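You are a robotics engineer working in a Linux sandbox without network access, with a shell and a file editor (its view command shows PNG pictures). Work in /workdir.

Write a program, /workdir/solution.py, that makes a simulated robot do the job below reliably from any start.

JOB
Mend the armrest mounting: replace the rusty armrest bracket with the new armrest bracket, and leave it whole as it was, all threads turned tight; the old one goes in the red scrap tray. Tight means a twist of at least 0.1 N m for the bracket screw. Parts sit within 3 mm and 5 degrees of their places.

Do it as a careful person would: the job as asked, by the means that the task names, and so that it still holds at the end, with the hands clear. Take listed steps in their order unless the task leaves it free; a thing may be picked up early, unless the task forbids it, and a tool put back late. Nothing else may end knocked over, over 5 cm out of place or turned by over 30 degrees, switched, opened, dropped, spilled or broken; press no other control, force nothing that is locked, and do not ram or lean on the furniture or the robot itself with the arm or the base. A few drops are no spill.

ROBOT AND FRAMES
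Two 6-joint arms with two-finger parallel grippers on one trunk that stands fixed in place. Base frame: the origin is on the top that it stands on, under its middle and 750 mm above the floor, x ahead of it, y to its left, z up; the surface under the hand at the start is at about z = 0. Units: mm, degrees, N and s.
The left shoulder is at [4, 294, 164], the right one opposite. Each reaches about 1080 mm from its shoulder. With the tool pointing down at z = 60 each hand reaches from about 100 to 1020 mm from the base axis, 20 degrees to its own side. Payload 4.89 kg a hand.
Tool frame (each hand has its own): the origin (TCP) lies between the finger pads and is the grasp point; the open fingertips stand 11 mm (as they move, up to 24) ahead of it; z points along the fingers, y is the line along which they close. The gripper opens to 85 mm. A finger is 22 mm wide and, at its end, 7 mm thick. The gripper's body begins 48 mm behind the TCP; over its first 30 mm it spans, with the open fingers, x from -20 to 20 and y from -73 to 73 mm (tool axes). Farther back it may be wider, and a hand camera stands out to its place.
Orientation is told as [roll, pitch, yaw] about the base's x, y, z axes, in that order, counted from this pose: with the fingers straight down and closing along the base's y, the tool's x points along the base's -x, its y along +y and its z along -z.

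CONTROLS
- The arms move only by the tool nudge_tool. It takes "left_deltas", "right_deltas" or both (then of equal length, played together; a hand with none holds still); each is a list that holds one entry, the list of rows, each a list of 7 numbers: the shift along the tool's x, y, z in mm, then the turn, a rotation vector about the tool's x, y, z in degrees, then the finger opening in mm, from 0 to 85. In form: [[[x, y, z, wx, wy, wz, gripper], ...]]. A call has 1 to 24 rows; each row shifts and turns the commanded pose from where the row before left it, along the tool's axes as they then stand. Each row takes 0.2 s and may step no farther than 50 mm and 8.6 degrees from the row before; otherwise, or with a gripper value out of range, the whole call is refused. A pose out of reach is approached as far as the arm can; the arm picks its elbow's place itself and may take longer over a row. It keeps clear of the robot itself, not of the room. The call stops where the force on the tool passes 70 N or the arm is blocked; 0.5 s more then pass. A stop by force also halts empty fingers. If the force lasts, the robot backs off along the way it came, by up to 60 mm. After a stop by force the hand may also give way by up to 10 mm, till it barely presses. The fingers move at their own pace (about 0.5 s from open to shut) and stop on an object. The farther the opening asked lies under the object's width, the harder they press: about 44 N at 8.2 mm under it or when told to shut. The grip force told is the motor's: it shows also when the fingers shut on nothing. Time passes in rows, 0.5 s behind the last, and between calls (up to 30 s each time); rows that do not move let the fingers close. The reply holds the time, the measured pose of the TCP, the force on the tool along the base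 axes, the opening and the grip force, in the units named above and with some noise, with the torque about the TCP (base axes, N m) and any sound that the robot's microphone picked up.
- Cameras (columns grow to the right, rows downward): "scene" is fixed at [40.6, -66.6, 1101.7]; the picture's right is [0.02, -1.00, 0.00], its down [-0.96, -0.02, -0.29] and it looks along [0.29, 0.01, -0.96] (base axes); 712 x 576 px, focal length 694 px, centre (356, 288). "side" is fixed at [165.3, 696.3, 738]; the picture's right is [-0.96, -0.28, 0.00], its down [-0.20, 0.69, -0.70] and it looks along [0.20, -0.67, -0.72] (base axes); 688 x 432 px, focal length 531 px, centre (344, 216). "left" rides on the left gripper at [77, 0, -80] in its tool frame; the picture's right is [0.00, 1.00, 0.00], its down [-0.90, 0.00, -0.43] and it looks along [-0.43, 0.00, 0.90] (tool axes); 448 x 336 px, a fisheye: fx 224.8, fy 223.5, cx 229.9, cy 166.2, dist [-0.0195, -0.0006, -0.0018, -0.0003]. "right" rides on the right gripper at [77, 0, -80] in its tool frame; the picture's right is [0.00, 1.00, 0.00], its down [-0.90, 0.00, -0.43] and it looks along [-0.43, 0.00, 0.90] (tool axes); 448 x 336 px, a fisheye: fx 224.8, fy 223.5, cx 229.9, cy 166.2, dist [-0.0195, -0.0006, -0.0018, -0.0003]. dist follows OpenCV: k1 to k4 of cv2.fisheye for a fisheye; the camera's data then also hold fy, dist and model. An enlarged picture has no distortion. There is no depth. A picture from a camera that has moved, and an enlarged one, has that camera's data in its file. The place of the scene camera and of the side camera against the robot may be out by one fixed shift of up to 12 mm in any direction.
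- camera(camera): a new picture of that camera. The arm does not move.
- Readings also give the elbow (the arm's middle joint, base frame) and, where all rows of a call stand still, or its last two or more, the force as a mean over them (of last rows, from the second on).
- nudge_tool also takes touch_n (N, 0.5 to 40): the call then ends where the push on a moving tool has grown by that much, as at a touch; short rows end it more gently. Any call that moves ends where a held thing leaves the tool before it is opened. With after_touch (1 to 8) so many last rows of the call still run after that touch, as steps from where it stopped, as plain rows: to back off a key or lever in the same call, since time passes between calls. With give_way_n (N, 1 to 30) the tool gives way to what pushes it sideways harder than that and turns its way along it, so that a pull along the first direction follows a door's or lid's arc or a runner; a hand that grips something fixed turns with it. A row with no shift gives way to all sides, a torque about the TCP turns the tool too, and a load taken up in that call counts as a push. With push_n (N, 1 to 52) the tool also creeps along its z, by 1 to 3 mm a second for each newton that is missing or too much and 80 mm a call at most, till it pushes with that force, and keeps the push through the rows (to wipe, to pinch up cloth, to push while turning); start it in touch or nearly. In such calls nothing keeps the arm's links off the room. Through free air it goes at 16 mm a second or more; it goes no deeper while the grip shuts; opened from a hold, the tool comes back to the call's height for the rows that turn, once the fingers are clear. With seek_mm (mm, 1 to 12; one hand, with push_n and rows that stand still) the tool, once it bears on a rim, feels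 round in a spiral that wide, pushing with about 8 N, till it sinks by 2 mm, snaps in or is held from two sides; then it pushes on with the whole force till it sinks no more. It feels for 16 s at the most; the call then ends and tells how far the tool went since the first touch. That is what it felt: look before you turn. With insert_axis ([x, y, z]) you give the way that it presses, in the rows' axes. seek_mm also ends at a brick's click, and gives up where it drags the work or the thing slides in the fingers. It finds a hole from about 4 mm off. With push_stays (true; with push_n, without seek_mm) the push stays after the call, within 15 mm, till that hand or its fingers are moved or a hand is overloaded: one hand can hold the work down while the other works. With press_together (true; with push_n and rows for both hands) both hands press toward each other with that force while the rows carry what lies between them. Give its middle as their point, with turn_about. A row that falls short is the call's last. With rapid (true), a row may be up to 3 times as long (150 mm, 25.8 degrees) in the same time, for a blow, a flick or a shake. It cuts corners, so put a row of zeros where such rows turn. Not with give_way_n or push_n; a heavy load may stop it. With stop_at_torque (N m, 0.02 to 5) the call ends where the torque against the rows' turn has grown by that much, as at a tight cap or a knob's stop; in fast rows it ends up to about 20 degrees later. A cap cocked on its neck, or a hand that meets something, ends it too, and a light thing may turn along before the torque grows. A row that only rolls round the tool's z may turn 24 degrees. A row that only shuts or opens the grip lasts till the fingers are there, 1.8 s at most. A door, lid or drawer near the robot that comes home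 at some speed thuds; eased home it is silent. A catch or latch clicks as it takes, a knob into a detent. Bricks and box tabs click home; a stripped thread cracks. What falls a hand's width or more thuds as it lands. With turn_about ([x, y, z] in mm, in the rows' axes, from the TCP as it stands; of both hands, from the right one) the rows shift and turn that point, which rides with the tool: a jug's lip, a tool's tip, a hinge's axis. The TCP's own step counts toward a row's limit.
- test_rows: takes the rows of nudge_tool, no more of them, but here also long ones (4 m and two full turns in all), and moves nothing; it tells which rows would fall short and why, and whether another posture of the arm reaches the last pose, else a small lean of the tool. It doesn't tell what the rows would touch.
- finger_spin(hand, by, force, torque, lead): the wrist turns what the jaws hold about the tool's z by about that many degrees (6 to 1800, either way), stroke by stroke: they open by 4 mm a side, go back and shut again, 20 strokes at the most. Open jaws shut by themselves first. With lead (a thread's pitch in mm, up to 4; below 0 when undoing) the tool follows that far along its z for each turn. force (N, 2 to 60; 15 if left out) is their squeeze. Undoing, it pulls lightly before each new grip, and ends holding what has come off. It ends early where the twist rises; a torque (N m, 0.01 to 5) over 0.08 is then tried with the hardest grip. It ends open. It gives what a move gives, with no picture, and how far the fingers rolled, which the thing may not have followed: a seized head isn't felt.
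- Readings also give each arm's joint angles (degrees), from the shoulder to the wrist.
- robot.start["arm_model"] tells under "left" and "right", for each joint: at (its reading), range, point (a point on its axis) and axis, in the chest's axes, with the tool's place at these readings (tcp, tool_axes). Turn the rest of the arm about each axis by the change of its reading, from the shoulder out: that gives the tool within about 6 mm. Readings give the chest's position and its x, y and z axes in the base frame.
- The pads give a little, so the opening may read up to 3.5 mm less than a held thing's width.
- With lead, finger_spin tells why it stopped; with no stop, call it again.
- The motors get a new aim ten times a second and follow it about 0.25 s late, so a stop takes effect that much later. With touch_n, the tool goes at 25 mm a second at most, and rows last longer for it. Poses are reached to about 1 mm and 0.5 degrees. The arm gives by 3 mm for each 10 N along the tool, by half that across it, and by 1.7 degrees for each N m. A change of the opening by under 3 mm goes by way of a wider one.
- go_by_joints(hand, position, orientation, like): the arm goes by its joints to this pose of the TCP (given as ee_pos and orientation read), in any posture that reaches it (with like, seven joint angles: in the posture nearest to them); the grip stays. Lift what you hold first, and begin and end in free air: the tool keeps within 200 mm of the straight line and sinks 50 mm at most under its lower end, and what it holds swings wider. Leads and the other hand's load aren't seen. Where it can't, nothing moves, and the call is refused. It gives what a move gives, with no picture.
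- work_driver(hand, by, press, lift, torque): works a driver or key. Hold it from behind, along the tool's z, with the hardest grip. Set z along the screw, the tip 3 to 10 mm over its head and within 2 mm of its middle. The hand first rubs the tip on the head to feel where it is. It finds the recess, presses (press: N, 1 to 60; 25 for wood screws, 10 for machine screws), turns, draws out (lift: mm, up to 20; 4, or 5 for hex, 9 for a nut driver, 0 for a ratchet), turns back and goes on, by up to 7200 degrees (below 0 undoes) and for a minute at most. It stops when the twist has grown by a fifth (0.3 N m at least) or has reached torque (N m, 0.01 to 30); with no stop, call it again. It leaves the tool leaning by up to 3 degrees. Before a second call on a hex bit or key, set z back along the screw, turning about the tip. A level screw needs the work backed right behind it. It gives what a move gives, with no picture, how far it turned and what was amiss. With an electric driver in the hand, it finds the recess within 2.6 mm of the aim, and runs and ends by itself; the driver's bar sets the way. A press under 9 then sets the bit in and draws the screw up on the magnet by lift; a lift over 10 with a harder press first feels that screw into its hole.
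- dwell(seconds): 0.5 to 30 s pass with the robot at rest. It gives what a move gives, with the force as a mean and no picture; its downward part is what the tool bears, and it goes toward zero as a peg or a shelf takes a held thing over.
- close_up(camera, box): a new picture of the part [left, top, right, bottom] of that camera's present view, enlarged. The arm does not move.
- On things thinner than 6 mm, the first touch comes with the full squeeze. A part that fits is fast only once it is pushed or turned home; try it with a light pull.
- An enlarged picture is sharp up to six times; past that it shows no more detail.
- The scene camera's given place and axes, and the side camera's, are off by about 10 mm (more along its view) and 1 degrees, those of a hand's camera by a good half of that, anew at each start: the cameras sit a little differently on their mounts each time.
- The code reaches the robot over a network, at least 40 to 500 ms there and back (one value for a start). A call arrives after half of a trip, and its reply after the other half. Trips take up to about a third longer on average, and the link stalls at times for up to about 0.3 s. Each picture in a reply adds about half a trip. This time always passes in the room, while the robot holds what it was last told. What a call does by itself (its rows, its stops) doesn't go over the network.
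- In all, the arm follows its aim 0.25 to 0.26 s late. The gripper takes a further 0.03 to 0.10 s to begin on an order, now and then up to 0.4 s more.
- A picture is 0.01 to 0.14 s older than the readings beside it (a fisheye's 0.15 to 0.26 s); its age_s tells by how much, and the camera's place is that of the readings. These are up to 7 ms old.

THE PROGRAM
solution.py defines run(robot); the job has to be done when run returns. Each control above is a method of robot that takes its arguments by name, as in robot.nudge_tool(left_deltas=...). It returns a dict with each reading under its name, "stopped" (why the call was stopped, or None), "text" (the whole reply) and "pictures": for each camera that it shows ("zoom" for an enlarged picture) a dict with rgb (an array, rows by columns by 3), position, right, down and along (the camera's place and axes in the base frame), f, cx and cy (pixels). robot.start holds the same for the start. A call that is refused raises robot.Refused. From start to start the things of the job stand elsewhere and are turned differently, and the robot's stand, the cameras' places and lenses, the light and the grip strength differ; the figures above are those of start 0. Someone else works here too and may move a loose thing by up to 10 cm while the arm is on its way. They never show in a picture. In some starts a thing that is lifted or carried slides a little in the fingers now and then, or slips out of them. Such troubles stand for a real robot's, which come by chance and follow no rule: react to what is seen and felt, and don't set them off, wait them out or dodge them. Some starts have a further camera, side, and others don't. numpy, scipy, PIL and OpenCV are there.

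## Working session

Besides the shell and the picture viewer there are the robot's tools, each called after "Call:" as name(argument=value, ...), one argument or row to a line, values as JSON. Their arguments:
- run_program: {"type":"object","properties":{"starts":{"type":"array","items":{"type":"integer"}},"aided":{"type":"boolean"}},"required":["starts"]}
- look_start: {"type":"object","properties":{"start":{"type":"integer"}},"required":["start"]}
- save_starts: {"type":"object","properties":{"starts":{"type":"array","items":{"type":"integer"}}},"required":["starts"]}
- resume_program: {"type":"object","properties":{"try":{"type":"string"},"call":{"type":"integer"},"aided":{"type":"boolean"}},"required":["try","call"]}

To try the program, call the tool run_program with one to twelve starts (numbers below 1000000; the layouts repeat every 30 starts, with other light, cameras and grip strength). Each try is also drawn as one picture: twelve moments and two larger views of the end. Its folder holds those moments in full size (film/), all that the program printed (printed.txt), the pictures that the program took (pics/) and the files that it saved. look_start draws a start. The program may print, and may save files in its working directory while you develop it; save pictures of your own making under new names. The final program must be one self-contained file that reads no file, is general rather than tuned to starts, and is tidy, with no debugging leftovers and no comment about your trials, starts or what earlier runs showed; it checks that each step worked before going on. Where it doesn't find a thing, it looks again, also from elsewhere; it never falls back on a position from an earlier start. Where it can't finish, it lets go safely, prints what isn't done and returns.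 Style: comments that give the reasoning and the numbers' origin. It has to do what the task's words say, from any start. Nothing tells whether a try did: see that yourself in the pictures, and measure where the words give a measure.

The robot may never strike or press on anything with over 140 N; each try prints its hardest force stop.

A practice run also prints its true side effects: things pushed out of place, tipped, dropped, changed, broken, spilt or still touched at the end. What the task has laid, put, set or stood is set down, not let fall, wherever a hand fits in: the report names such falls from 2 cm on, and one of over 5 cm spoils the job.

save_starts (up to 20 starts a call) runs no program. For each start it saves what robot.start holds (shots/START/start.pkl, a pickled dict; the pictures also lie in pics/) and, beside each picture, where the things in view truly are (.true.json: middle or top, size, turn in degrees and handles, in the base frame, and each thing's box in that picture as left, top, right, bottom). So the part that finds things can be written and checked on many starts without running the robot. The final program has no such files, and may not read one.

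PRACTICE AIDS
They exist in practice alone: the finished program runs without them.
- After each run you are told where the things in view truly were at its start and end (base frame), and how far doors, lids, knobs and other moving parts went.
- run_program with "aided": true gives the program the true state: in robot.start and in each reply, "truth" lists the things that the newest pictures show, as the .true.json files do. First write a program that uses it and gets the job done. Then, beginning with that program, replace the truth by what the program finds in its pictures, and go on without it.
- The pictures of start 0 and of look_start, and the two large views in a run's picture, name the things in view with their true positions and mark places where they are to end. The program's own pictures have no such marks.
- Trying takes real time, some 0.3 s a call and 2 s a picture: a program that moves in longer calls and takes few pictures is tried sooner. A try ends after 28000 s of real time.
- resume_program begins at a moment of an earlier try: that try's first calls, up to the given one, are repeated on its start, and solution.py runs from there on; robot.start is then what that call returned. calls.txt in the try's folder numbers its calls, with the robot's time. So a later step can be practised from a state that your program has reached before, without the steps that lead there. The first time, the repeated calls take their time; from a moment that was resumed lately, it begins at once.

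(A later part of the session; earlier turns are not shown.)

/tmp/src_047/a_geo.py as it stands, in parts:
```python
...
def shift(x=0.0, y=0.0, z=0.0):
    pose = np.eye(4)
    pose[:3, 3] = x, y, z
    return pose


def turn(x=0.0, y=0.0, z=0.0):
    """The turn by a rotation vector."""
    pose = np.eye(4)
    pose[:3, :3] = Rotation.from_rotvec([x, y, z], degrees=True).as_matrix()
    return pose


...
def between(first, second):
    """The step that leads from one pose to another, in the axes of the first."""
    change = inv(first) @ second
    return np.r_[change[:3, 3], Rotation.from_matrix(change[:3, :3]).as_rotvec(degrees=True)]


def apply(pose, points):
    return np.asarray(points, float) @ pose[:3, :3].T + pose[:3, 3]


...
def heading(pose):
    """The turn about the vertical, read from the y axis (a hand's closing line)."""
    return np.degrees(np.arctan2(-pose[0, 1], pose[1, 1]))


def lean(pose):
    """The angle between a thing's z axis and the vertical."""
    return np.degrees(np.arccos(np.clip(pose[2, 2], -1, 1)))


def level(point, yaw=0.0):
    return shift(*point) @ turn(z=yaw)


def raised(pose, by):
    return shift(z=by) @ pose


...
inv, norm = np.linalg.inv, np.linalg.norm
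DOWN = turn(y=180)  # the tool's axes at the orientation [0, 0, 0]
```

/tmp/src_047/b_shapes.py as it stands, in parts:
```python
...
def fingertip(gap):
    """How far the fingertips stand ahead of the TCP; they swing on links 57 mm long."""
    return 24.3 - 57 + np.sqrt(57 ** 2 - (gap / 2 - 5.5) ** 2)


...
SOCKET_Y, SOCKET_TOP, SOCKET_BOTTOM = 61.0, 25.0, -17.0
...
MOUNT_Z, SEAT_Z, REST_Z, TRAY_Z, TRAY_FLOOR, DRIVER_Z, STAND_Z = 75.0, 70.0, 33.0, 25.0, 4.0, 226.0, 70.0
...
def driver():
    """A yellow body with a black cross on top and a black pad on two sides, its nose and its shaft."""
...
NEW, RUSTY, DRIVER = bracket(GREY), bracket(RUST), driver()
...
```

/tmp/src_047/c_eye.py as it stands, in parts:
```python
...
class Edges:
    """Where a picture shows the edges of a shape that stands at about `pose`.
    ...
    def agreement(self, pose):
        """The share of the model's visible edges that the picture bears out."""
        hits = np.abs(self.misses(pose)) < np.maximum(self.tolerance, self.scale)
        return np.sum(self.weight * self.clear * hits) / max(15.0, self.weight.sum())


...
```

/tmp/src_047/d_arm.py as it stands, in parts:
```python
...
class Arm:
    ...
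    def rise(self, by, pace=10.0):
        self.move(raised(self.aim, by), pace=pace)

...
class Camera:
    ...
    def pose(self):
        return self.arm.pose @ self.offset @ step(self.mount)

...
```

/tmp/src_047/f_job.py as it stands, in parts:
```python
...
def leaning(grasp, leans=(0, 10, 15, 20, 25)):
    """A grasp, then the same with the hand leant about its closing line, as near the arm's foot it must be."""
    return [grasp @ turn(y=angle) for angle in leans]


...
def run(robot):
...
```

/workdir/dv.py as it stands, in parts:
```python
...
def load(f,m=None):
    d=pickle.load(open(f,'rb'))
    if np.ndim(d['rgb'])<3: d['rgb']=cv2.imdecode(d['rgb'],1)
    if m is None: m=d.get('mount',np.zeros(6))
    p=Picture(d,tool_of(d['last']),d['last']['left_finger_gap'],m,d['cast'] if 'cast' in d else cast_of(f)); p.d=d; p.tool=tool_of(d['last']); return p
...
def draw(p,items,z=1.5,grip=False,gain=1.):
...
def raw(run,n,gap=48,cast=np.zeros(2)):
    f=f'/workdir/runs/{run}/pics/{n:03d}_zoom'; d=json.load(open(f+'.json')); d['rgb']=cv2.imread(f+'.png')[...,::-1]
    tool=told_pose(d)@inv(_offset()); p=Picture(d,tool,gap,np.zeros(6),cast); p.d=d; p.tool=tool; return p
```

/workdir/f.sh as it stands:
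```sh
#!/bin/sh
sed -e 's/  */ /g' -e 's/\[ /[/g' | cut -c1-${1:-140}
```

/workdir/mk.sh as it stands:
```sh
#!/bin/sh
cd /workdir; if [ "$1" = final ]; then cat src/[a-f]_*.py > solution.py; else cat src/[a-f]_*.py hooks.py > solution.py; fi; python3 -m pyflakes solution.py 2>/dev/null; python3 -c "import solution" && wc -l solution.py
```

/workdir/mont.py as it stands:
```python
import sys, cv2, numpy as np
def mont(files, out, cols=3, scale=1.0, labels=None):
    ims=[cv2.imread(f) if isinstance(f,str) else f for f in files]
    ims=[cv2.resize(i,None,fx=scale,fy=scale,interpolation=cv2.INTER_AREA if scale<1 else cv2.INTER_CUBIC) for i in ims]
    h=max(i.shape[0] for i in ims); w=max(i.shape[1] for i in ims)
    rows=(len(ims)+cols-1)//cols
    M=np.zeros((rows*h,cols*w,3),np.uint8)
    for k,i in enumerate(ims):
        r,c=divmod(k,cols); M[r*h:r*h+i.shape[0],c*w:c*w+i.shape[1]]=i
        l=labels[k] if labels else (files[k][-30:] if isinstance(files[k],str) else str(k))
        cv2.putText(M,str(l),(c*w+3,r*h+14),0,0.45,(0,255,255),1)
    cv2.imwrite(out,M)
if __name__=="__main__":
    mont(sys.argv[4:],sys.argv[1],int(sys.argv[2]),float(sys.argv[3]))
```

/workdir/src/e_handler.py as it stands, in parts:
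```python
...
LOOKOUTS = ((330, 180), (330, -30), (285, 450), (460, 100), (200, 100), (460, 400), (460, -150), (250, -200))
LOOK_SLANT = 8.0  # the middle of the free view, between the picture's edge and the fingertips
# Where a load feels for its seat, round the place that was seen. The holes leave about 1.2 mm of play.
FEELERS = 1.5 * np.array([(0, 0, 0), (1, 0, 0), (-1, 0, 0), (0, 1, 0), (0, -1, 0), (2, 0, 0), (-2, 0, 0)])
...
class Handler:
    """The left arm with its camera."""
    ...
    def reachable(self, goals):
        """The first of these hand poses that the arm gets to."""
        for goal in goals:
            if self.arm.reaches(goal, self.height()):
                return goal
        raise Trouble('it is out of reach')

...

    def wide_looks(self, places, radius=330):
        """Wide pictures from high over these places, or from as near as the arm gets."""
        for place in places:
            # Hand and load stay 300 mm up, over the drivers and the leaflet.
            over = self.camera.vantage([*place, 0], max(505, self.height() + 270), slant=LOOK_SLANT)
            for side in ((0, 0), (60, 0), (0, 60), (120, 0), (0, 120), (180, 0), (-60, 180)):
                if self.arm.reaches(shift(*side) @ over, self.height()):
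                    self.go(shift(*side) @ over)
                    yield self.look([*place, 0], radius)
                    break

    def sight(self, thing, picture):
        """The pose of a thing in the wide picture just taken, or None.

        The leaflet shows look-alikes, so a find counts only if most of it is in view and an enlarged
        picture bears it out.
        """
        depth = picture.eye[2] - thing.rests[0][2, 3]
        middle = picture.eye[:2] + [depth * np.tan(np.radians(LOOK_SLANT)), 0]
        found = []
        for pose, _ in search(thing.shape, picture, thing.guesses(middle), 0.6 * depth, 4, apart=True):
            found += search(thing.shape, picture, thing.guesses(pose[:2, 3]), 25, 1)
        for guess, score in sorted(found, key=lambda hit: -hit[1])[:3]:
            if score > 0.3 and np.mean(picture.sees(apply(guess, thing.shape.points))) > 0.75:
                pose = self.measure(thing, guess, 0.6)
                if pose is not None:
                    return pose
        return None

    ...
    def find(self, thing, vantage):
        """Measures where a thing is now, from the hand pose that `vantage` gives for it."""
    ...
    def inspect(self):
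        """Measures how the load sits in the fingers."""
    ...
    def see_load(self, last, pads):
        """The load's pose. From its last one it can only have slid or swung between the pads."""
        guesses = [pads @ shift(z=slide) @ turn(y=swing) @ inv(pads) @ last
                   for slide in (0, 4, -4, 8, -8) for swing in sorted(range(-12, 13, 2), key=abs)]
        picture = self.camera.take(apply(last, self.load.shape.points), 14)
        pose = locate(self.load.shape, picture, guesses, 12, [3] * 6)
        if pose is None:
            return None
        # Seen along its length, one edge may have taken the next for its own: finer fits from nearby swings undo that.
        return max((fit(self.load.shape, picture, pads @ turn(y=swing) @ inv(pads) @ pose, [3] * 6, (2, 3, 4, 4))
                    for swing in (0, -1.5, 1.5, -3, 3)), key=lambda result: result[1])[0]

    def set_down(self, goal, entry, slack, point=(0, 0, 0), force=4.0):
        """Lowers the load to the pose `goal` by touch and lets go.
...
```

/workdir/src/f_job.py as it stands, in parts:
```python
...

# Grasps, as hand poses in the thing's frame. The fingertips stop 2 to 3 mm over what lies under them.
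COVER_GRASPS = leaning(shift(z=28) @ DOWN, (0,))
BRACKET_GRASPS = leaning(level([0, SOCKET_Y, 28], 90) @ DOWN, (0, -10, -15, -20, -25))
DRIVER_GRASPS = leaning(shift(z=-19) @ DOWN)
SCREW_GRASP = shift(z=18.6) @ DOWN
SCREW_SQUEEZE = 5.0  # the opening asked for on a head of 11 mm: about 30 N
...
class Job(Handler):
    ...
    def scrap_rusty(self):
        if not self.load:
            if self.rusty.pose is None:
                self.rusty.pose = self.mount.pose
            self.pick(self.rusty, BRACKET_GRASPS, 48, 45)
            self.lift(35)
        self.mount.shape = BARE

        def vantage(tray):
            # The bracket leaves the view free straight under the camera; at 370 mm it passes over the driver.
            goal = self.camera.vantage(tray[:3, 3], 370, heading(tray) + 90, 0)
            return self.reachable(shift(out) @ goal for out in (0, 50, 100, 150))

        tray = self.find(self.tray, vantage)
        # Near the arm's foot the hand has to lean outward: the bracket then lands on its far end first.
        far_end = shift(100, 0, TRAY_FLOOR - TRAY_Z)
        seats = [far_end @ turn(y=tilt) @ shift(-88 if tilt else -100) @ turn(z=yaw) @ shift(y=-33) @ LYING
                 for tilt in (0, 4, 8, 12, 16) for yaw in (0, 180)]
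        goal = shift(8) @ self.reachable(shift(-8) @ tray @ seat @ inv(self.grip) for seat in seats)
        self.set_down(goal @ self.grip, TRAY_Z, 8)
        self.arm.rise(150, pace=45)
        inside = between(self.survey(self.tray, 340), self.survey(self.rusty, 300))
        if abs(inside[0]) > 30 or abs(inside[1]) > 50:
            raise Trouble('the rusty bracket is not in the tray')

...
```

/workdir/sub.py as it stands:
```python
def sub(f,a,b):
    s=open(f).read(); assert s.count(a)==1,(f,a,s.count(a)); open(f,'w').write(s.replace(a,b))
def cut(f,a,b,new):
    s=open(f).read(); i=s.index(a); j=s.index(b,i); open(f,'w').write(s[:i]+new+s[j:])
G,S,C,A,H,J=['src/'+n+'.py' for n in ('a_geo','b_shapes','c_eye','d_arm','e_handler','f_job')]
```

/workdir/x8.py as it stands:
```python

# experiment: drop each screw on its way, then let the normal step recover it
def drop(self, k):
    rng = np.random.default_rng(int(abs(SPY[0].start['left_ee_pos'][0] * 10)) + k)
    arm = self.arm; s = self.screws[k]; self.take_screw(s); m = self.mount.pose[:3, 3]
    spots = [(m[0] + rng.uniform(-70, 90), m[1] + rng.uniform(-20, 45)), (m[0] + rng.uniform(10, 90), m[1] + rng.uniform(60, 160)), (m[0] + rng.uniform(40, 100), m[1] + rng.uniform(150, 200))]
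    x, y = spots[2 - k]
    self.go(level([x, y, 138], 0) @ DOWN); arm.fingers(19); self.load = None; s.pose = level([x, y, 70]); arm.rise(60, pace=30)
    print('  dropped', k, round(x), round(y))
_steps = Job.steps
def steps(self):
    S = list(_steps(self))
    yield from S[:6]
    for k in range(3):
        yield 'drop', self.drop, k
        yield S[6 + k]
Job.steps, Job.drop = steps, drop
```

View /workdir/v/a.png

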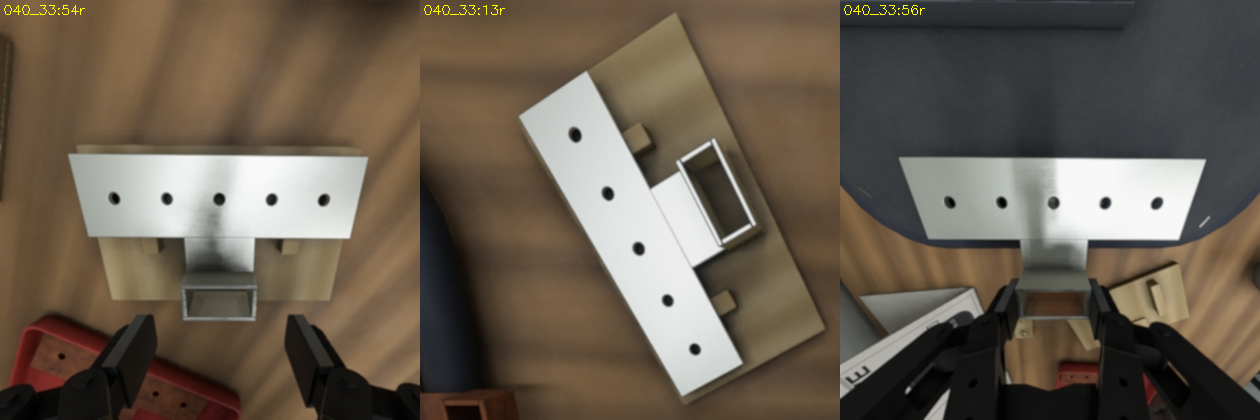

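```bash
cd /workdir; cat > e8.py <<'E'
from sub import *
sub(J,"""# Grasps, as hand poses in the thing's frame. The fingertips stop 2 to 3 mm over what lies under them.
COVER_GRASPS = leaning(shift(z=28) @ DOWN, (0,))
BRACKET_GRASPS = leaning(level([0, SOCKET_Y, 28], 90) @ DOWN, (0, -10, -15, -20, -25))
""","""# Grasps, as hand poses in the thing's frame. The fingertips stop 2 to 3 mm over what lies under them.
# A bracket hangs by its socket, far from its middle, so 30 mm of the pads hold it against swinging.
COVER_GRASPS = leaning(shift(z=28) @ DOWN, (0,))
BRACKET_GRASPS = leaning(level([0, SOCKET_Y, 16], 90) @ DOWN, (0, -10, -15, -20, -25))
""")
cut(J,"""
        def vantage(tray):
            # The bracket leaves""","""        self.arm.rise(150, pace=45)""","""
        def side(tray):
            \"\"\"The turn that puts the socket, and so the hand, on the side away from the driver.\"\"\"
            return 180 * ((inv(tray) @ self.driver.pose)[1, 3] > 0)

        def vantage(tray):
            # The bracket leaves the view free straight under the camera.
            goal = self.camera.vantage(tray[:3, 3], 270, heading(tray) + 90 + side(tray), 0)
            return self.reachable(shift(out) @ goal for out in (0, 50, 100, 150))

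        tray = self.find(self.tray, vantage)
        self.inspect()
        # Held level, the bracket keeps the wrist over the driver's top. Near the arm's foot the hand has to lean out.
        seats = [tray @ turn(y=tilt) @ turn(z=side(tray)) @ shift(y=-25) for tilt in (0, 4, 8, 12, 16)]
        seats = [raised(seat, TRAY_FLOOR - apply(seat, RUSTY.points)[:, 2].min()) for seat in seats]
        goal = shift(8) @ self.reachable(shift(-8) @ seat @ inv(self.grip) for seat in seats)
        self.set_down(goal @ self.grip, TRAY_Z, 8)
""")
sub(H,"""LOOK_SLANT = 8.0  # the middle of the free view, between the picture's edge and the fingertips
""","")
sub(H,"""    def wide_looks(self, places, radius=330):""","""    def free_view(self):
        \"\"\"The slant of the middle of the view, between the picture's edge and the fingertips or their load.\"\"\"
        return -6.0 if self.load else 8.0

    def wide_looks(self, places, radius=330):""")
sub(H,"slant=LOOK_SLANT)","slant=self.free_view())")
sub(H,"np.radians(LOOK_SLANT)","np.radians(self.free_view())")
sub(H,"""        \"\"\"The load's pose. From its last one it can only have slid or swung between the pads.\"\"\"
        guesses = [pads @ shift(z=slide) @ turn(y=swing) @ inv(pads) @ last
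                   for slide in (0, 4, -4, 8, -8) for swing in sorted(range(-12, 13, 2), key=abs)]
""","""        \"\"\"The load's pose. From its last one it can only have slid or swung between the pads.\"\"\"
        swings = range(-44 if self.load.shape in (RUSTY, NEW) else -12, 17, 2)  # a bracket's plate may droop far
        guesses = [pads @ shift(z=slide) @ turn(y=swing) @ inv(pads) @ last
                   for slide in (0, 4, -4, 8, -8, 12) for swing in sorted(swings, key=abs)]
""")
E
python3 e8.py; cat > t27.py <<'E'
from dv import *
import time
ims=[]
old=level([0, SOCKET_Y, 28], 90) @ DOWN
def see(p,shape,last,gap):
    h=Handler.__new__(Handler); h.load=types.SimpleNamespace(shape=shape); h.camera=types.SimpleNamespace(take=lambda *a:p)
    t=time.process_time(); T=h.see_load(last,p.tool@shift(z=fingertip(gap)-4)); return T,time.process_time()-t
for n in (241,245,305,318):
    p=raw('047_start218',n); std=p.tool@inv(old); T,t=see(p,RUSTY,std,48)
    print(n,None if T is None else (between(std,T),Edges(p,RUSTY,T,.75).agreement(T)),round(t,1))
    if T is not None: ims.append(draw(p,[(RUSTY,T)],320/max(p.rgb.shape)))
mont(ims,'v/a.png',4,1)
for f in sorted(glob.glob('runs/0[234]*/log.pkl')):
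    LOG=pickle.load(open(f,'rb')); run=f[:-8]
    for l in LOG:
        if l['shape'] in('RUSTY','NEW') and l['radius']==12 and run[5:8]>'025':
            p=load(f"{run}/p{l['n']:03d}.pkl"); sh=globals()[l['shape']]; T,t=see(p,sh,l['guesses'][0],48)
            d=between(l['pose'],T)
            if norm(d)>2.5: print(run,l['n'],d.round(1),[round(Edges(p,sh,X,.75).agreement(X),2) for X in (l['pose'],T)])
E
python3 t27.py
```

```text
241 None 1.3
245 (array([  4.74,  16.46, -40.21,  27.12,  -0.5 ,   0.83]), np.float64(0.8193213594601367)) 1.4
305 None 1.2
318 (array([  4.92,  26.99, -53.68,  41.07,  -0.83,   0.92]), np.float64(0.9091805158087658)) 0.9
runs/031_start6 48 [-0.4 -0.3 -1.1  4.9 -0.   0. ] [np.float64(0.6), np.float64(0.6)]
```

View /workdir/v/a.png

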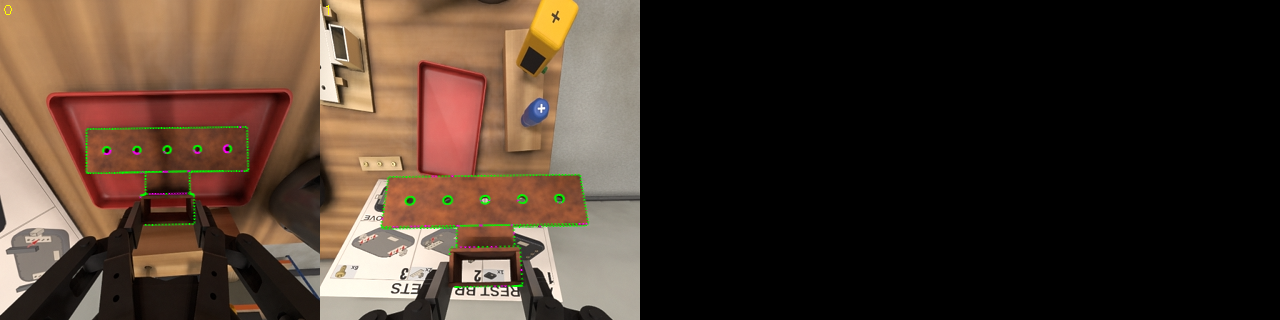

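```bash
cd /workdir; python3 - <<'E'
from dv import *
ims=[draw(raw('047_start218',n),[],330/max(raw('047_start218',n).rgb.shape)) for n in (241,305)]
LOG=pickle.load(open('runs/031_start6/log.pkl','rb')); l=[l for l in LOG if l['n']==48][0]; p=load('runs/031_start6/p048.pkl')
h=Handler.__new__(Handler); h.load=types.SimpleNamespace(shape=NEW); h.camera=types.SimpleNamespace(take=lambda *a:p)
T=h.see_load(l['guesses'][0],p.tool@shift(z=fingertip(48)-4))
print(between(l['guesses'][0],l['pose']),between(l['guesses'][0],T),lean(T),[ (t['name'],t['tilt'],t['centre']) for t in p.d['truth'] if t['name']=='armrest bracket'], apply(T,[0,25,4]),apply(l['pose'],[0,25,4]))
ims+=[draw(p,[(NEW,X)],330/max(p.rgb.shape)) for X in (l['pose'],T)]
mont(ims,'v/a.png',4,1)
E
```

```text
[-0.23  0.49  1.42 -4.34  0.07 -0.06] [-0.64  0.12  0.34  0.54  0.03 -0.03] 0.4377964057422495 [('armrest bracket', 1, [404.0, -20.0, 107.0]), ('armrest bracket', 0, [405.0, -380.0, 79.0])] [403.63 -20.06 107.62] [404.06 -19.42 106.56]
```

View /workdir/v/a.png

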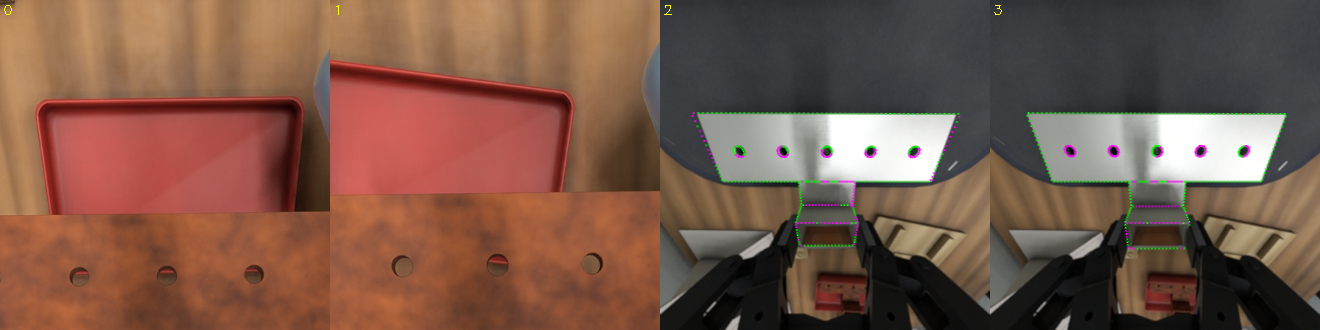

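```bash
cd /workdir; sed 's/^Job.steps, Job.drop/    yield from S[9:]\nJob.steps, Job.drop/' x8.py > x10.py; tail -9 x10.py; ./mk.sh; cat x10.py >> solution.py
```

```text
_steps = Job.steps
def steps(self):
    S = list(_steps(self))
    yield from S[:6]
    for k in range(3):
        yield 'drop', self.drop, k
        yield S[6 + k]
    yield from S[9:]
Job.steps, Job.drop = steps, drop
1652 solution.py
```

Call:
run_program(
  starts=[0,3,5,8,10,11],
  aided=true,
)

```text
start 0: the program ran to its end; ended at 788 s after 537 calls; force stops 0; side effects: none; picture: runs/049_start0/film.png
truly, at the start (base frame, mm): armrest bracket middle [304.0, 89.0, 37.0], turned -105.0 degrees; armrest bracket middle [405.0, -430.0, 79.0], turned 90.0 degrees; screw cover middle [405.0, -95.0, 84.0], turned -90.0 degrees; screw cover middle [405.0, -405.0, 84.0], turned -90.0 degrees; rusty armrest bracket middle [405.0, -70.0, 79.0], turned -90.0 degrees; scrap top [243.0, 256.0, 4.0], turned -90.0 degrees; typist seat middle [405.0, -250.0, 43.0], turned -90.0 degrees; seat leaflet middle [628.0, 211.0, 133.0], turned -91.0 degrees; screw block middle [465.0, 90.0, 6.0], turned -90.0 degrees; bracket rest middle [304.0, 89.0, 14.0], turned -105.0 degrees; electric cross screwdriver middle [263.0, 429.0, 159.0], turned 15.0 degrees; cross screwdriver middle [344.0, 450.0, 101.0], turned 15.0 degrees; red scrap tray middle [243.0, 256.0, 13.0], turned -90.0 degrees
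truly, at the end (base frame, mm): armrest bracket middle [405.0, -68.0, 79.0], turned -90.0 degrees; armrest bracket middle [405.0, -428.0, 79.0], turned 90.0 degrees; screw cover middle [405.0, -93.0, 84.0], turned -90.0 degrees; screw cover middle [405.0, -403.0, 84.0], turned -90.0 degrees; rusty armrest bracket middle [246.0, 259.0, 21.0], turned 90.0 degrees; scrap top [243.0, 256.0, 4.0], turned -90.0 degrees; typist seat middle [405.0, -248.0, 43.0], turned -90.0 degrees; screw block middle [465.0, 90.0, 6.0], turned -90.0 degrees; bracket rest middle [304.0, 89.0, 14.0], turned -105.0 degrees; seat leaflet middle [628.0, 211.0, 133.0], turned -91.0 degrees
truly, parts that move: way bar (green end pushed in: it drives in; red: o slides from -5 (shut) to 5 (open) mm: -5 at the start, -5 to 5 on the way, 5 at the end; electric cross screwdriver shaft turns from 0 (shut) to 360 (open) degrees: 0 at the start, 0 to 14534.8 on the way, 7333.4 at the end

start 3: the program ran to its end; ended at 311 s after 266 calls; force stops 0; side effects: none; picture: runs/049_start3/film.png
truly, at the start (base frame, mm): armrest bracket middle [239.0, 84.0, 37.0], turned -63.0 degrees; armrest bracket middle [355.0, -430.0, 79.0], turned 90.0 degrees; screw cover middle [355.0, -95.0, 84.0], turned -90.0 degrees; screw cover middle [355.0, -405.0, 84.0], turned -90.0 degrees; rusty armrest bracket middle [355.0, -70.0, 79.0], turned -90.0 degrees; scrap top [248.0, 299.0, 4.0], turned -94.0 degrees; seat leaflet middle [563.0, 253.0, 133.0], turned -85.0 degrees; screw block middle [415.0, 90.0, 6.0], turned -90.0 degrees; typist seat middle [355.0, -250.0, 43.0], turned -90.0 degrees; bracket rest middle [239.0, 84.0, 14.0], turned -63.0 degrees; cross screwdriver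 middle [364.0, 447.0, 101.0], turned 1.0 degrees
truly, at the end (base frame, mm): armrest bracket middle [239.0, 84.0, 37.0], turned -63.0 degrees; armrest bracket middle [355.0, -430.0, 79.0], turned 90.0 degrees; bracket screw middle [382.0, -303.0, 78.0], turned -112.0 degrees; bracket screw middle [355.0, -95.0, 78.0], turned 59.0 degrees; bracket screw middle [421.0, -95.0, 78.0], turned 107.0 degrees; screw cover middle [396.0, -204.0, 79.0], turned -90.0 degrees; screw cover middle [355.0, -405.0, 84.0], turned -90.0 degrees; rusty armrest bracket middle [355.0, -70.0, 79.0], turned -90.0 degrees; scrap top [248.0, 299.0, 4.0], turned -94.0 degrees; typist seat middle [355.0, -250.0, 43.0], turned -90.0 degrees
truly, parts that move: way bar (green end pushed in: it drives in; red: o slides from -5 (shut) to 5 (open) mm: -5 at the start, -5 to -5 on the way, -5 at the end; electric cross screwdriver shaft turns from 0 (shut) to 360 (open) degrees: 0 at the start, -0.4 to 14962 on the way, 14962 at the end
stopped: a screw is lost   [t 289, call 265]
not done: screw 1 taken out; drop; screw 2 taken out; drop; screw 3 taken out; the rusty bracket in the tray; the new bracket on the pins; screw 3 put in; screw 2 put in;

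start 5: the program ran to its end; ended at 353 s after 285 calls; force stops 0; side effects: none; picture: runs/049_start5/film.png
truly, at the start (base frame, mm): armrest bracket middle [239.0, 49.0, 37.0], turned -89.0 degrees; armrest bracket middle [405.0, -430.0, 79.0], turned 90.0 degrees; screw cover middle [405.0, -95.0, 84.0], turned -90.0 degrees; screw cover middle [405.0, -405.0, 84.0], turned -90.0 degrees; rusty armrest bracket middle [405.0, -70.0, 79.0], turned -90.0 degrees; scrap top [359.0, 264.0, 4.0], turned -77.0 degrees; seat leaflet middle [620.0, 207.0, 133.0], turned -88.0 degrees; screw block middle [465.0, 90.0, 6.0], turned -90.0 degrees; typist seat middle [405.0, -250.0, 43.0], turned -90.0 degrees; red scrap tray middle [359.0, 264.0, 13.0], turned -77.0 degrees
truly, at the end (base frame, mm): armrest bracket middle [239.0, 49.0, 37.0], turned -89.0 degrees; armrest bracket middle [405.0, -430.0, 79.0], turned 90.0 degrees; bracket screw middle [427.0, -296.0, 74.0], turned 135.0 degrees; bracket screw middle [405.0, -95.0, 78.0], turned -26.0 degrees; bracket screw middle [471.0, -95.0, 78.0], turned -124.0 degrees; screw cover middle [446.0, -205.0, 79.0], turned -90.0 degrees; screw cover middle [405.0, -405.0, 84.0], turned -90.0 degrees; rusty armrest bracket middle [405.0, -70.0, 79.0], turned -90.0 degrees; scrap top [359.0, 264.0, 4.0], turned -77.0 degrees; typist seat middle [405.0, -250.0, 43.0], turned -90.0 degrees
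truly, parts that move: way bar (green end pushed in: it drives in; red: o slides from -5 (shut) to 5 (open) mm: -5 at the start, -5 to -5 on the way, -5 at the end; electric cross screwdriver shaft turns from 0 (shut) to 360 (open) degrees: 0 at the start, -0.3 to 15484.3 on the way, 15484.1 at the end
trouble: the fingers met something on the way to the screw   [t 275, call 164]
stopped: a screw is lost   [t 327, call 284]
not done: screw 1 taken out; drop; screw 2 taken out; drop; screw 3 taken out; the rusty bracket in the tray; the new bracket on the pins; screw 3 put in; screw 2 put in;

start 8: the program ran to its end; ended at 1525 s after 992 calls; force stops 0; side effects: none; picture: runs/049_start8/film.png
truly, at the start (base frame, mm): armrest bracket middle [206.0, 109.0, 37.0], turned -98.0 degrees; armrest bracket middle [355.0, -380.0, 79.0], turned 90.0 degrees; screw cover middle [355.0, -45.0, 84.0], turned -90.0 degrees; screw cover middle [355.0, -355.0, 84.0], turned -90.0 degrees; rusty armrest bracket middle [355.0, -20.0, 79.0], turned -90.0 degrees; scrap top [289.0, 337.0, 4.0], turned -94.0 degrees; seat leaflet middle [561.0, 327.0, 133.0], turned -93.0 degrees; screw block middle [415.0, 140.0, 6.0], turned -90.0 degrees; typist seat middle [355.0, -200.0, 43.0], turned -90.0 degrees
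truly, at the end (base frame, mm): armrest bracket middle [355.0, -20.0, 79.0], turned -90.0 degrees; armrest bracket middle [355.0, -380.0, 79.0], turned 90.0 degrees; screw cover middle [355.0, -45.0, 84.0], turned -90.0 degrees; screw cover middle [355.0, -355.0, 84.0], turned -90.0 degrees; rusty armrest bracket middle [289.0, 338.0, 21.0], turned 86.0 degrees; scrap top [289.0, 337.0, 4.0], turned -94.0 degrees; typist seat middle [355.0, -200.0, 43.0], turned -90.0 degrees; screw block middle [415.0, 140.0, 6.0], turned -90.0 degrees; bracket rest middle [206.0, 109.0, 14.0], turned -98.0 degrees
truly, parts that move: way bar (green end pushed in: it drives in; red: o slides from -5 (shut) to 5 (open) mm: -5 at the start, -5 to 5 on the way, 5 at the end; electric cross screwdriver shaft turns from 0 (shut) to 360 (open) degrees: 0 at the start, 0 to 14959.1 on the way, 6949.8 at the end
trouble: the fingers met something on the way to the screw   [t 310, call 195]
trouble: stopped in row 2 (left hand): the held thing left the tool; the commanded pose is now the measured one   [t 592, call 380]
trouble: stopped in row 1 (left hand): the held thing left the tool; the commanded pose is now the measured one   [t 675, call 436]
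trouble: the screw has not come upright   [t 905, call 583]

start 10: the program ran to its end; ended at 298 s after 262 calls; force stops 0; side effects: none; picture: runs/049_start10/film.png
truly, at the start (base frame, mm): armrest bracket middle [251.0, 97.0, 37.0], turned -97.0 degrees; armrest bracket middle [405.0, -430.0, 79.0], turned 90.0 degrees; screw cover middle [405.0, -95.0, 84.0], turned -90.0 degrees; screw cover middle [405.0, -405.0, 84.0], turned -90.0 degrees; rusty armrest bracket middle [405.0, -70.0, 79.0], turned -90.0 degrees; scrap top [256.0, 260.0, 4.0], turned -93.0 degrees; seat leaflet middle [625.0, 218.0, 133.0], turned -91.0 degrees; screw block middle [465.0, 90.0, 6.0], turned -90.0 degrees; typist seat middle [405.0, -250.0, 43.0], turned -90.0 degrees; cross screwdriver middle [398.0, 422.0, 101.0], turned -15.0 degrees; electric cross screwdriver middle [317.0, 445.0, 159.0], turned -15.0 degrees; bracket rest middle [251.0, 97.0, 14.0], turned -97.0 degrees
truly, at the end (base frame, mm): armrest bracket middle [251.0, 97.0, 37.0], turned -97.0 degrees; armrest bracket middle [405.0, -430.0, 79.0], turned 90.0 degrees; bracket screw middle [440.0, -287.0, 78.0], turned -18.0 degrees; bracket screw middle [405.0, -94.0, 78.0], turned -168.0 degrees; bracket screw middle [471.0, -95.0, 78.0], turned -31.0 degrees; screw cover middle [447.0, -205.0, 79.0], turned -90.0 degrees; screw cover middle [405.0, -405.0, 84.0], turned -90.0 degrees; rusty armrest bracket middle [405.0, -70.0, 79.0], turned -90.0 degrees; scrap top [256.0, 260.0, 4.0], turned -93.0 degrees; typist seat middle [405.0, -250.0, 43.0], turned -90.0 degrees
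truly, parts that move: way bar (green end pushed in: it drives in; red: o slides from -5 (shut) to 5 (open) mm: -5 at the start, -5 to -5 on the way, -5 at the end; electric cross screwdriver shaft turns from 0 (shut) to 360 (open) degrees: 0 at the start, 0 to 14664.4 on the way, 14664.4 at the end
stopped: a screw is lost   [t 279, call 261]
not done: screw 1 taken out; drop; screw 2 taken out; drop; screw 3 taken out; the rusty bracket in the tray; the new bracket on the pins; screw 3 put in; screw 2 put in;

start 11: the program ran to its end; ended at 548 s after 378 calls; force stops 6, the hardest at 102 N; side effects: none; picture: runs/049_start11/film.png
truly, at the start (base frame, mm): armrest bracket middle [236.0, 76.0, 37.0], turned -110.0 degrees; armrest bracket middle [405.0, -430.0, 79.0], turned 90.0 degrees; screw cover middle [405.0, -95.0, 84.0], turned -90.0 degrees; screw cover middle [405.0, -405.0, 84.0], turned -90.0 degrees; rusty armrest bracket middle [405.0, -70.0, 79.0], turned -90.0 degrees; scrap top [258.0, 315.0, 4.0], turned -96.0 degrees; screw block middle [465.0, 90.0, 6.0], turned -90.0 degrees; seat leaflet middle [612.0, 281.0, 133.0], turned -90.0 degrees; typist seat middle [405.0, -250.0, 43.0], turned -90.0 degrees; bracket rest middle [236.0, 76.0, 14.0], turned -110.0 degrees; cross screwdriver middle [408.0, 457.0, 101.0], turned -2.0 degrees
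truly, at the end (base frame, mm): armrest bracket middle [236.0, 76.0, 37.0], turned -110.0 degrees; armrest bracket middle [408.0, -427.0, 79.0], turned 91.0 degrees; bracket screw middle [404.0, -92.0, 78.0], turned -174.0 degrees; screw cover middle [447.0, -202.0, 79.0], turned -89.0 degrees; screw cover middle [408.0, -402.0, 84.0], turned -89.0 degrees; rusty armrest bracket middle [403.0, -67.0, 79.0], turned -89.0 degrees; scrap top [258.0, 315.0, 4.0], turned -96.0 degrees; bracket rest middle [236.0, 76.0, 14.0], turned -110.0 degrees; red scrap tray middle [258.0, 315.0, 13.0], turned -96.0 degrees; screw block middle [465.0, 90.0, 6.0], turned -90.0 degrees; electric cross screwdriver middle [326.0, 459.0, 159.0], turned -2.0 degrees; way bar (green end pushed in: it drives in; red: o middle [325.0, 465.0, 109.0], slid to -5.0 (shut -5.0, open 5.0); cross screwdriver middle [408.0, 457.0, 101.0], turned -2.0 degrees; typist seat middle [406.0, -247.0, 43.0], turned -89.0 degrees; electric cross screwdriver shaft middle [324.0, 460.0, 55.0], turned to 14840.8 degrees (shut 0.0, open 360.0)
truly, parts that move: way bar (green end pushed in: it drives in; red: o slides from -5 (shut) to 5 (open) mm: -5 at the start, -5 to -5 on the way, -5 at the end; electric cross screwdriver shaft turns from 0 (shut) to 360 (open) degrees: 0 at the start, 0 to 14840.9 on the way, 14840.8 at the end
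trouble: stopped in row 24 (left hand): the force on the tool passed its limit at 70 N (the readings are from after the stop); the commanded pose is now the measured one 
trouble: the fingers shut to 4 mm, not on the screw   [t 287, call 194]
trouble: stopped in row 10 (left hand): the force on the tool passed its limit at 102 N (the readings are from after the stop); the commanded pose is now the measured one
trouble: stopped in row 3 (left hand): the force on the tool passed its limit at 70 N (the readings are from after the stop); the commanded pose is now the measured one  
trouble: stopped in row 24 (left hand): the force on the tool passed its limit at 71 N (the readings are from after the stop); the commanded pose is now the measured one 
trouble: stopped in row 24 (left hand): the force on the tool passed its limit at 70 N (the readings are from after the stop); the commanded pose is now the measured one 
trouble: the fingers shut to 4 mm, not on the screw   [t 441, call 303]
trouble: stopped in row 10 (left hand): the force on the tool passed its limit at 70 N (the readings are from after the stop); the commanded pose is now the measured one 
trouble: the fingers shut to 5 mm, not on the screw   [t 544, call 375]
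stopped: the fingers shut to 5 mm, not on the screw   [t 547, call 377]
not done: screw 1 taken out; drop; screw 2 taken out; drop; screw 3 taken out; the rusty bracket in the tray; the new bracket on the pins; screw 3 put in; screw 2 put in;
```

```bash
cd /workdir; for s in 3 5 10; do echo == $s; sed -n '/dropped 0/,$p' runs/049_start$s/dev.txt | ./f.sh 130 | head -40; done
```

```text
== 3
 dropped 0 406 86
done: drop [t 240, call 145]
 -- recover t 240.1 call 145
 p041 BRASS OK [405.3 10.9 0.2] tilt 180 to 90 err [0.3 -1.1 -0.3] tilt 180
 grip t 272.3 [409.8, 11.5, 35.3] [0.2, 24.8, 0.0] F [-0.9, -0.1, 0.2] T [-0.04, 0.0, -0.01] gap 4.3 
 -- lay_out t 275.3 call 169
 touch t 283.3 [377.2, -290.7, 106.2] [-0.1, 0.2, -75.1] F [-1.1, -0.4, 0.4] T [0.02, -0.01, 0.02] gap 4.3 
 -- recover t 288.7 call 175
stopped: a screw is lost [t 289, call 265]
not done: screw 1 taken out; drop; screw 2 taken out; drop; screw 3 taken out; the rusty bracket in the tray; the new bracket on t
== 5
 dropped 0 483 62
done: drop [t 247, call 144]
 -- recover t 246.9 call 144
 p043 BRASS OK [522.7 30.8 5.5] tilt 75 to 80 err [-0.1 -0.1 -0.4] tilt 74
 touch t 275.4 [522.1, 27.6, 32.2] [-0.1, 0.0, 80.2] F [0.4, -0.5, 0.2] T [-0.02, 0.02, 0.02] gap 20.3 
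trouble: the fingers met something on the way to the screw [t 275, call 164]
 -- recover t 278.6 call 166
 p048 BRASS OK [522.6 30.7 5.8] tilt 75 to 80 err [-0.1 -0.2 -0.1] tilt 74
 grip t 311.9 [518.1, 38.2, 24.8] [0.0, 0.2, -10.1] F [0.1, 0.7, 1.7] T [-0.01, -0.01, -0.02] gap 15.1 
 -- lay_out t 314.8 call 189
 touch t 323.9 [426.0, -290.4, 95.0] [0.0, 0.1, -89.8] F [0.1, 1.2, 1.0] T [0.02, 0.0, 0.05] gap 15.1 
 -- recover t 326.9 call 194
stopped: a screw is lost [t 327, call 284]
not done: screw 1 taken out; drop; screw 2 taken out; drop; screw 3 taken out; the rusty bracket in the tray; the new bracket on t
== 10
 dropped 0 483 58
done: drop [t 233, call 142]
 -- recover t 233.0 call 142
 p041 BRASS OK [515.8 57.3 0.3] tilt 180 to 90 err [-0.2 1.3 -0.2] tilt 180
 grip t 262.5 [514.8, 57.0, 33.6] [0.2, 0.0, 0.1] F [0.1, -0.8, 0.9] T [-0.01, -0.02, 0.0] gap 5.1 
 -- lay_out t 265.5 call 165
 touch t 273.8 [426.6, -289.6, 103.6] [0.1, -0.3, -75.1] F [0.2, -0.1, 0.4] T [-0.02, -0.02, 0.0] gap 5.1 
 -- recover t 279.1 call 171
stopped: a screw is lost [t 279, call 261]
not done: screw 1 taken out; drop; screw 2 taken out; drop; screw 3 taken out; the rusty bracket in the tray; the new bracket on t
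```

```bash
cd /workdir; for s in 11; do echo == $s; sed -n '/dropped 0/,$p' runs/049_start$s/dev.txt | ./f.sh 150 | head -60; done
```

```text
== 11
 dropped 0 447 72
done: drop [t 219, call 145]
 -- recover t 218.8 call 145
 p043 BRASS OK [395.6 -27.9 5.4] tilt 75 to 60 err [-5.7 73.4 -74.5] tilt 0
 STOP t 242.9 [395.9, -13.2, 113.6] [1.0, -41.6, -60.8] F [1.9, -0.4, 5.1] T [-0.07, -0.03, 0.03] gap 27.5 e commanded pose is now the measured one
trouble: stopped in row 24 (left hand): the force on the tool passed its limit at 70 N (the readings are from after the stop); the commanded pose is n
 -- recover t 245.4 call 164
 p048 BRASS NONE [229.1 114.8 51.9] tilt 0 to -180 
 p051 BRASS OK [258.3 99.8 67.4] tilt 75 to 170 
 grip t 287.3 [250.2, 101.4, 87.3] [0.0, -0.1, -9.7] F [-0.3, -0.3, 0.7] T [-0.02, 0.0, 0.01] gap 4.0 
trouble: the fingers shut to 4 mm, not on the screw [t 287, call 194]
 -- recover t 290.4 call 196
 p056 BRASS OK [395.2 -27.4 6.2] tilt 75 to 60 err [-6.2 73.9 -73.7] tilt 0
 STOP t 311.0 [398.2, -9.1, 120.6] [-1.1, 41.2, 88.8] F [1.4, 0.5, 3.0] T [-0.03, 0.0, 0.0] gap 21.9 e commanded pose is now the measured one
trouble: stopped in row 10 (left hand): the force on the tool passed its limit at 102 N (the readings are from after the stop); the commanded pose is 
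 -- recover t 313.7 call 215
 p061 BRASS OK [395.2 -27.9 6.2] tilt 75 to 60 
 STOP t 341.2 [399.5, -14.5, 124.9] [-0.1, -39.7, -90.2] F [-0.2, 0.2, 1.9] T [-0.03, -0.02, 0.0] gap 22.2 e commanded pose is now the measured one
trouble: stopped in row 3 (left hand): the force on the tool passed its limit at 70 N (the readings are from after the stop); the commanded pose is no
 -- recover t 344.1 call 235
 p066 BRASS OK [395.7 -27.9 5.8] tilt 75 to 60 
 STOP t 370.3 [397.8, -14.5, 116.7] [1.1, -41.9, -60.9] F [0.7, 1.2, 6.1] T [-0.07, 0.07, 0.03] gap 24.9 e commanded pose is now the measured one
trouble: stopped in row 24 (left hand): the force on the tool passed its limit at 71 N (the readings are from after the stop); the commanded pose is n
 -- recover t 373.0 call 254
 p071 BRASS OK [394.9 -26.9 8.6] tilt 75 to 60 
 STOP t 398.2 [397.7, -13.6, 116.4] [0.8, -41.6, -60.9] F [0.6, 2.6, 5.9] T [-0.08, 0.0, 0.02] gap 25.6 e commanded pose is now the measured one
trouble: stopped in row 24 (left hand): the force on the tool passed its limit at 70 N (the readings are from after the stop); the commanded pose is n
 -- recover t 400.9 call 273
 p076 BRASS NONE [228.5 115.6 50.1] tilt 0 to -180 
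 p079 BRASS OK [258.5 99.4 67.7] tilt 75 to 170 
 grip t 440.9 [251.9, 94.4, 86.8] [-0.2, 0.4, 80.2] F [-0.2, 0.8, 0.6] T [0.02, -0.01, -0.01] gap 4.2 
trouble: the fingers shut to 4 mm, not on the screw [t 441, call 303]
 -- recover t 443.7 call 305
 p084 BRASS OK [396. -27.8 5.6] tilt 75 to 60 err [-4.4 73.4 -74.3] tilt 0
 STOP t 466.2 [399.8, -14.6, 112.7] [-0.1, 41.4, 90.3] F [-0.7, 1.4, 3.5] T [0.02, 0.06, 0.0] gap 23.6 e commanded pose is now the measured one
trouble: stopped in row 10 (left hand): the force on the tool passed its limit at 70 N (the readings are from after the stop); the commanded pose is n
 -- recover t 469.0 call 324
 p089 BRASS NONE [228.6 115. 50.7] tilt 0 to -180 
 p092 BRASS NONE [273.4 95. 72.4] tilt 0 to -180 
 p095 BRASS NONE [266.9 94.8 30.2] tilt 0 to -180 
 p099 BRASS OK [244.1 103.4 67.9] tilt 75 to 10 
 grip t 543.9 [240.7, 103.6, 88.4] [-0.1, 0.1, 9.7] F [0.0, 0.9, 0.7] T [0.02, -0.02, 0.01] gap 4.8 
trouble: the fingers shut to 5 mm, not on the screw [t 544, call 375]
stopped: the fingers shut to 5 mm, not on the screw [t 547, call 377]
not done: screw 1 taken out; drop; screw 2 taken out; drop; screw 3 taken out; the rusty bracket in the tray; the new bracket on the pins; screw 3 put
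```

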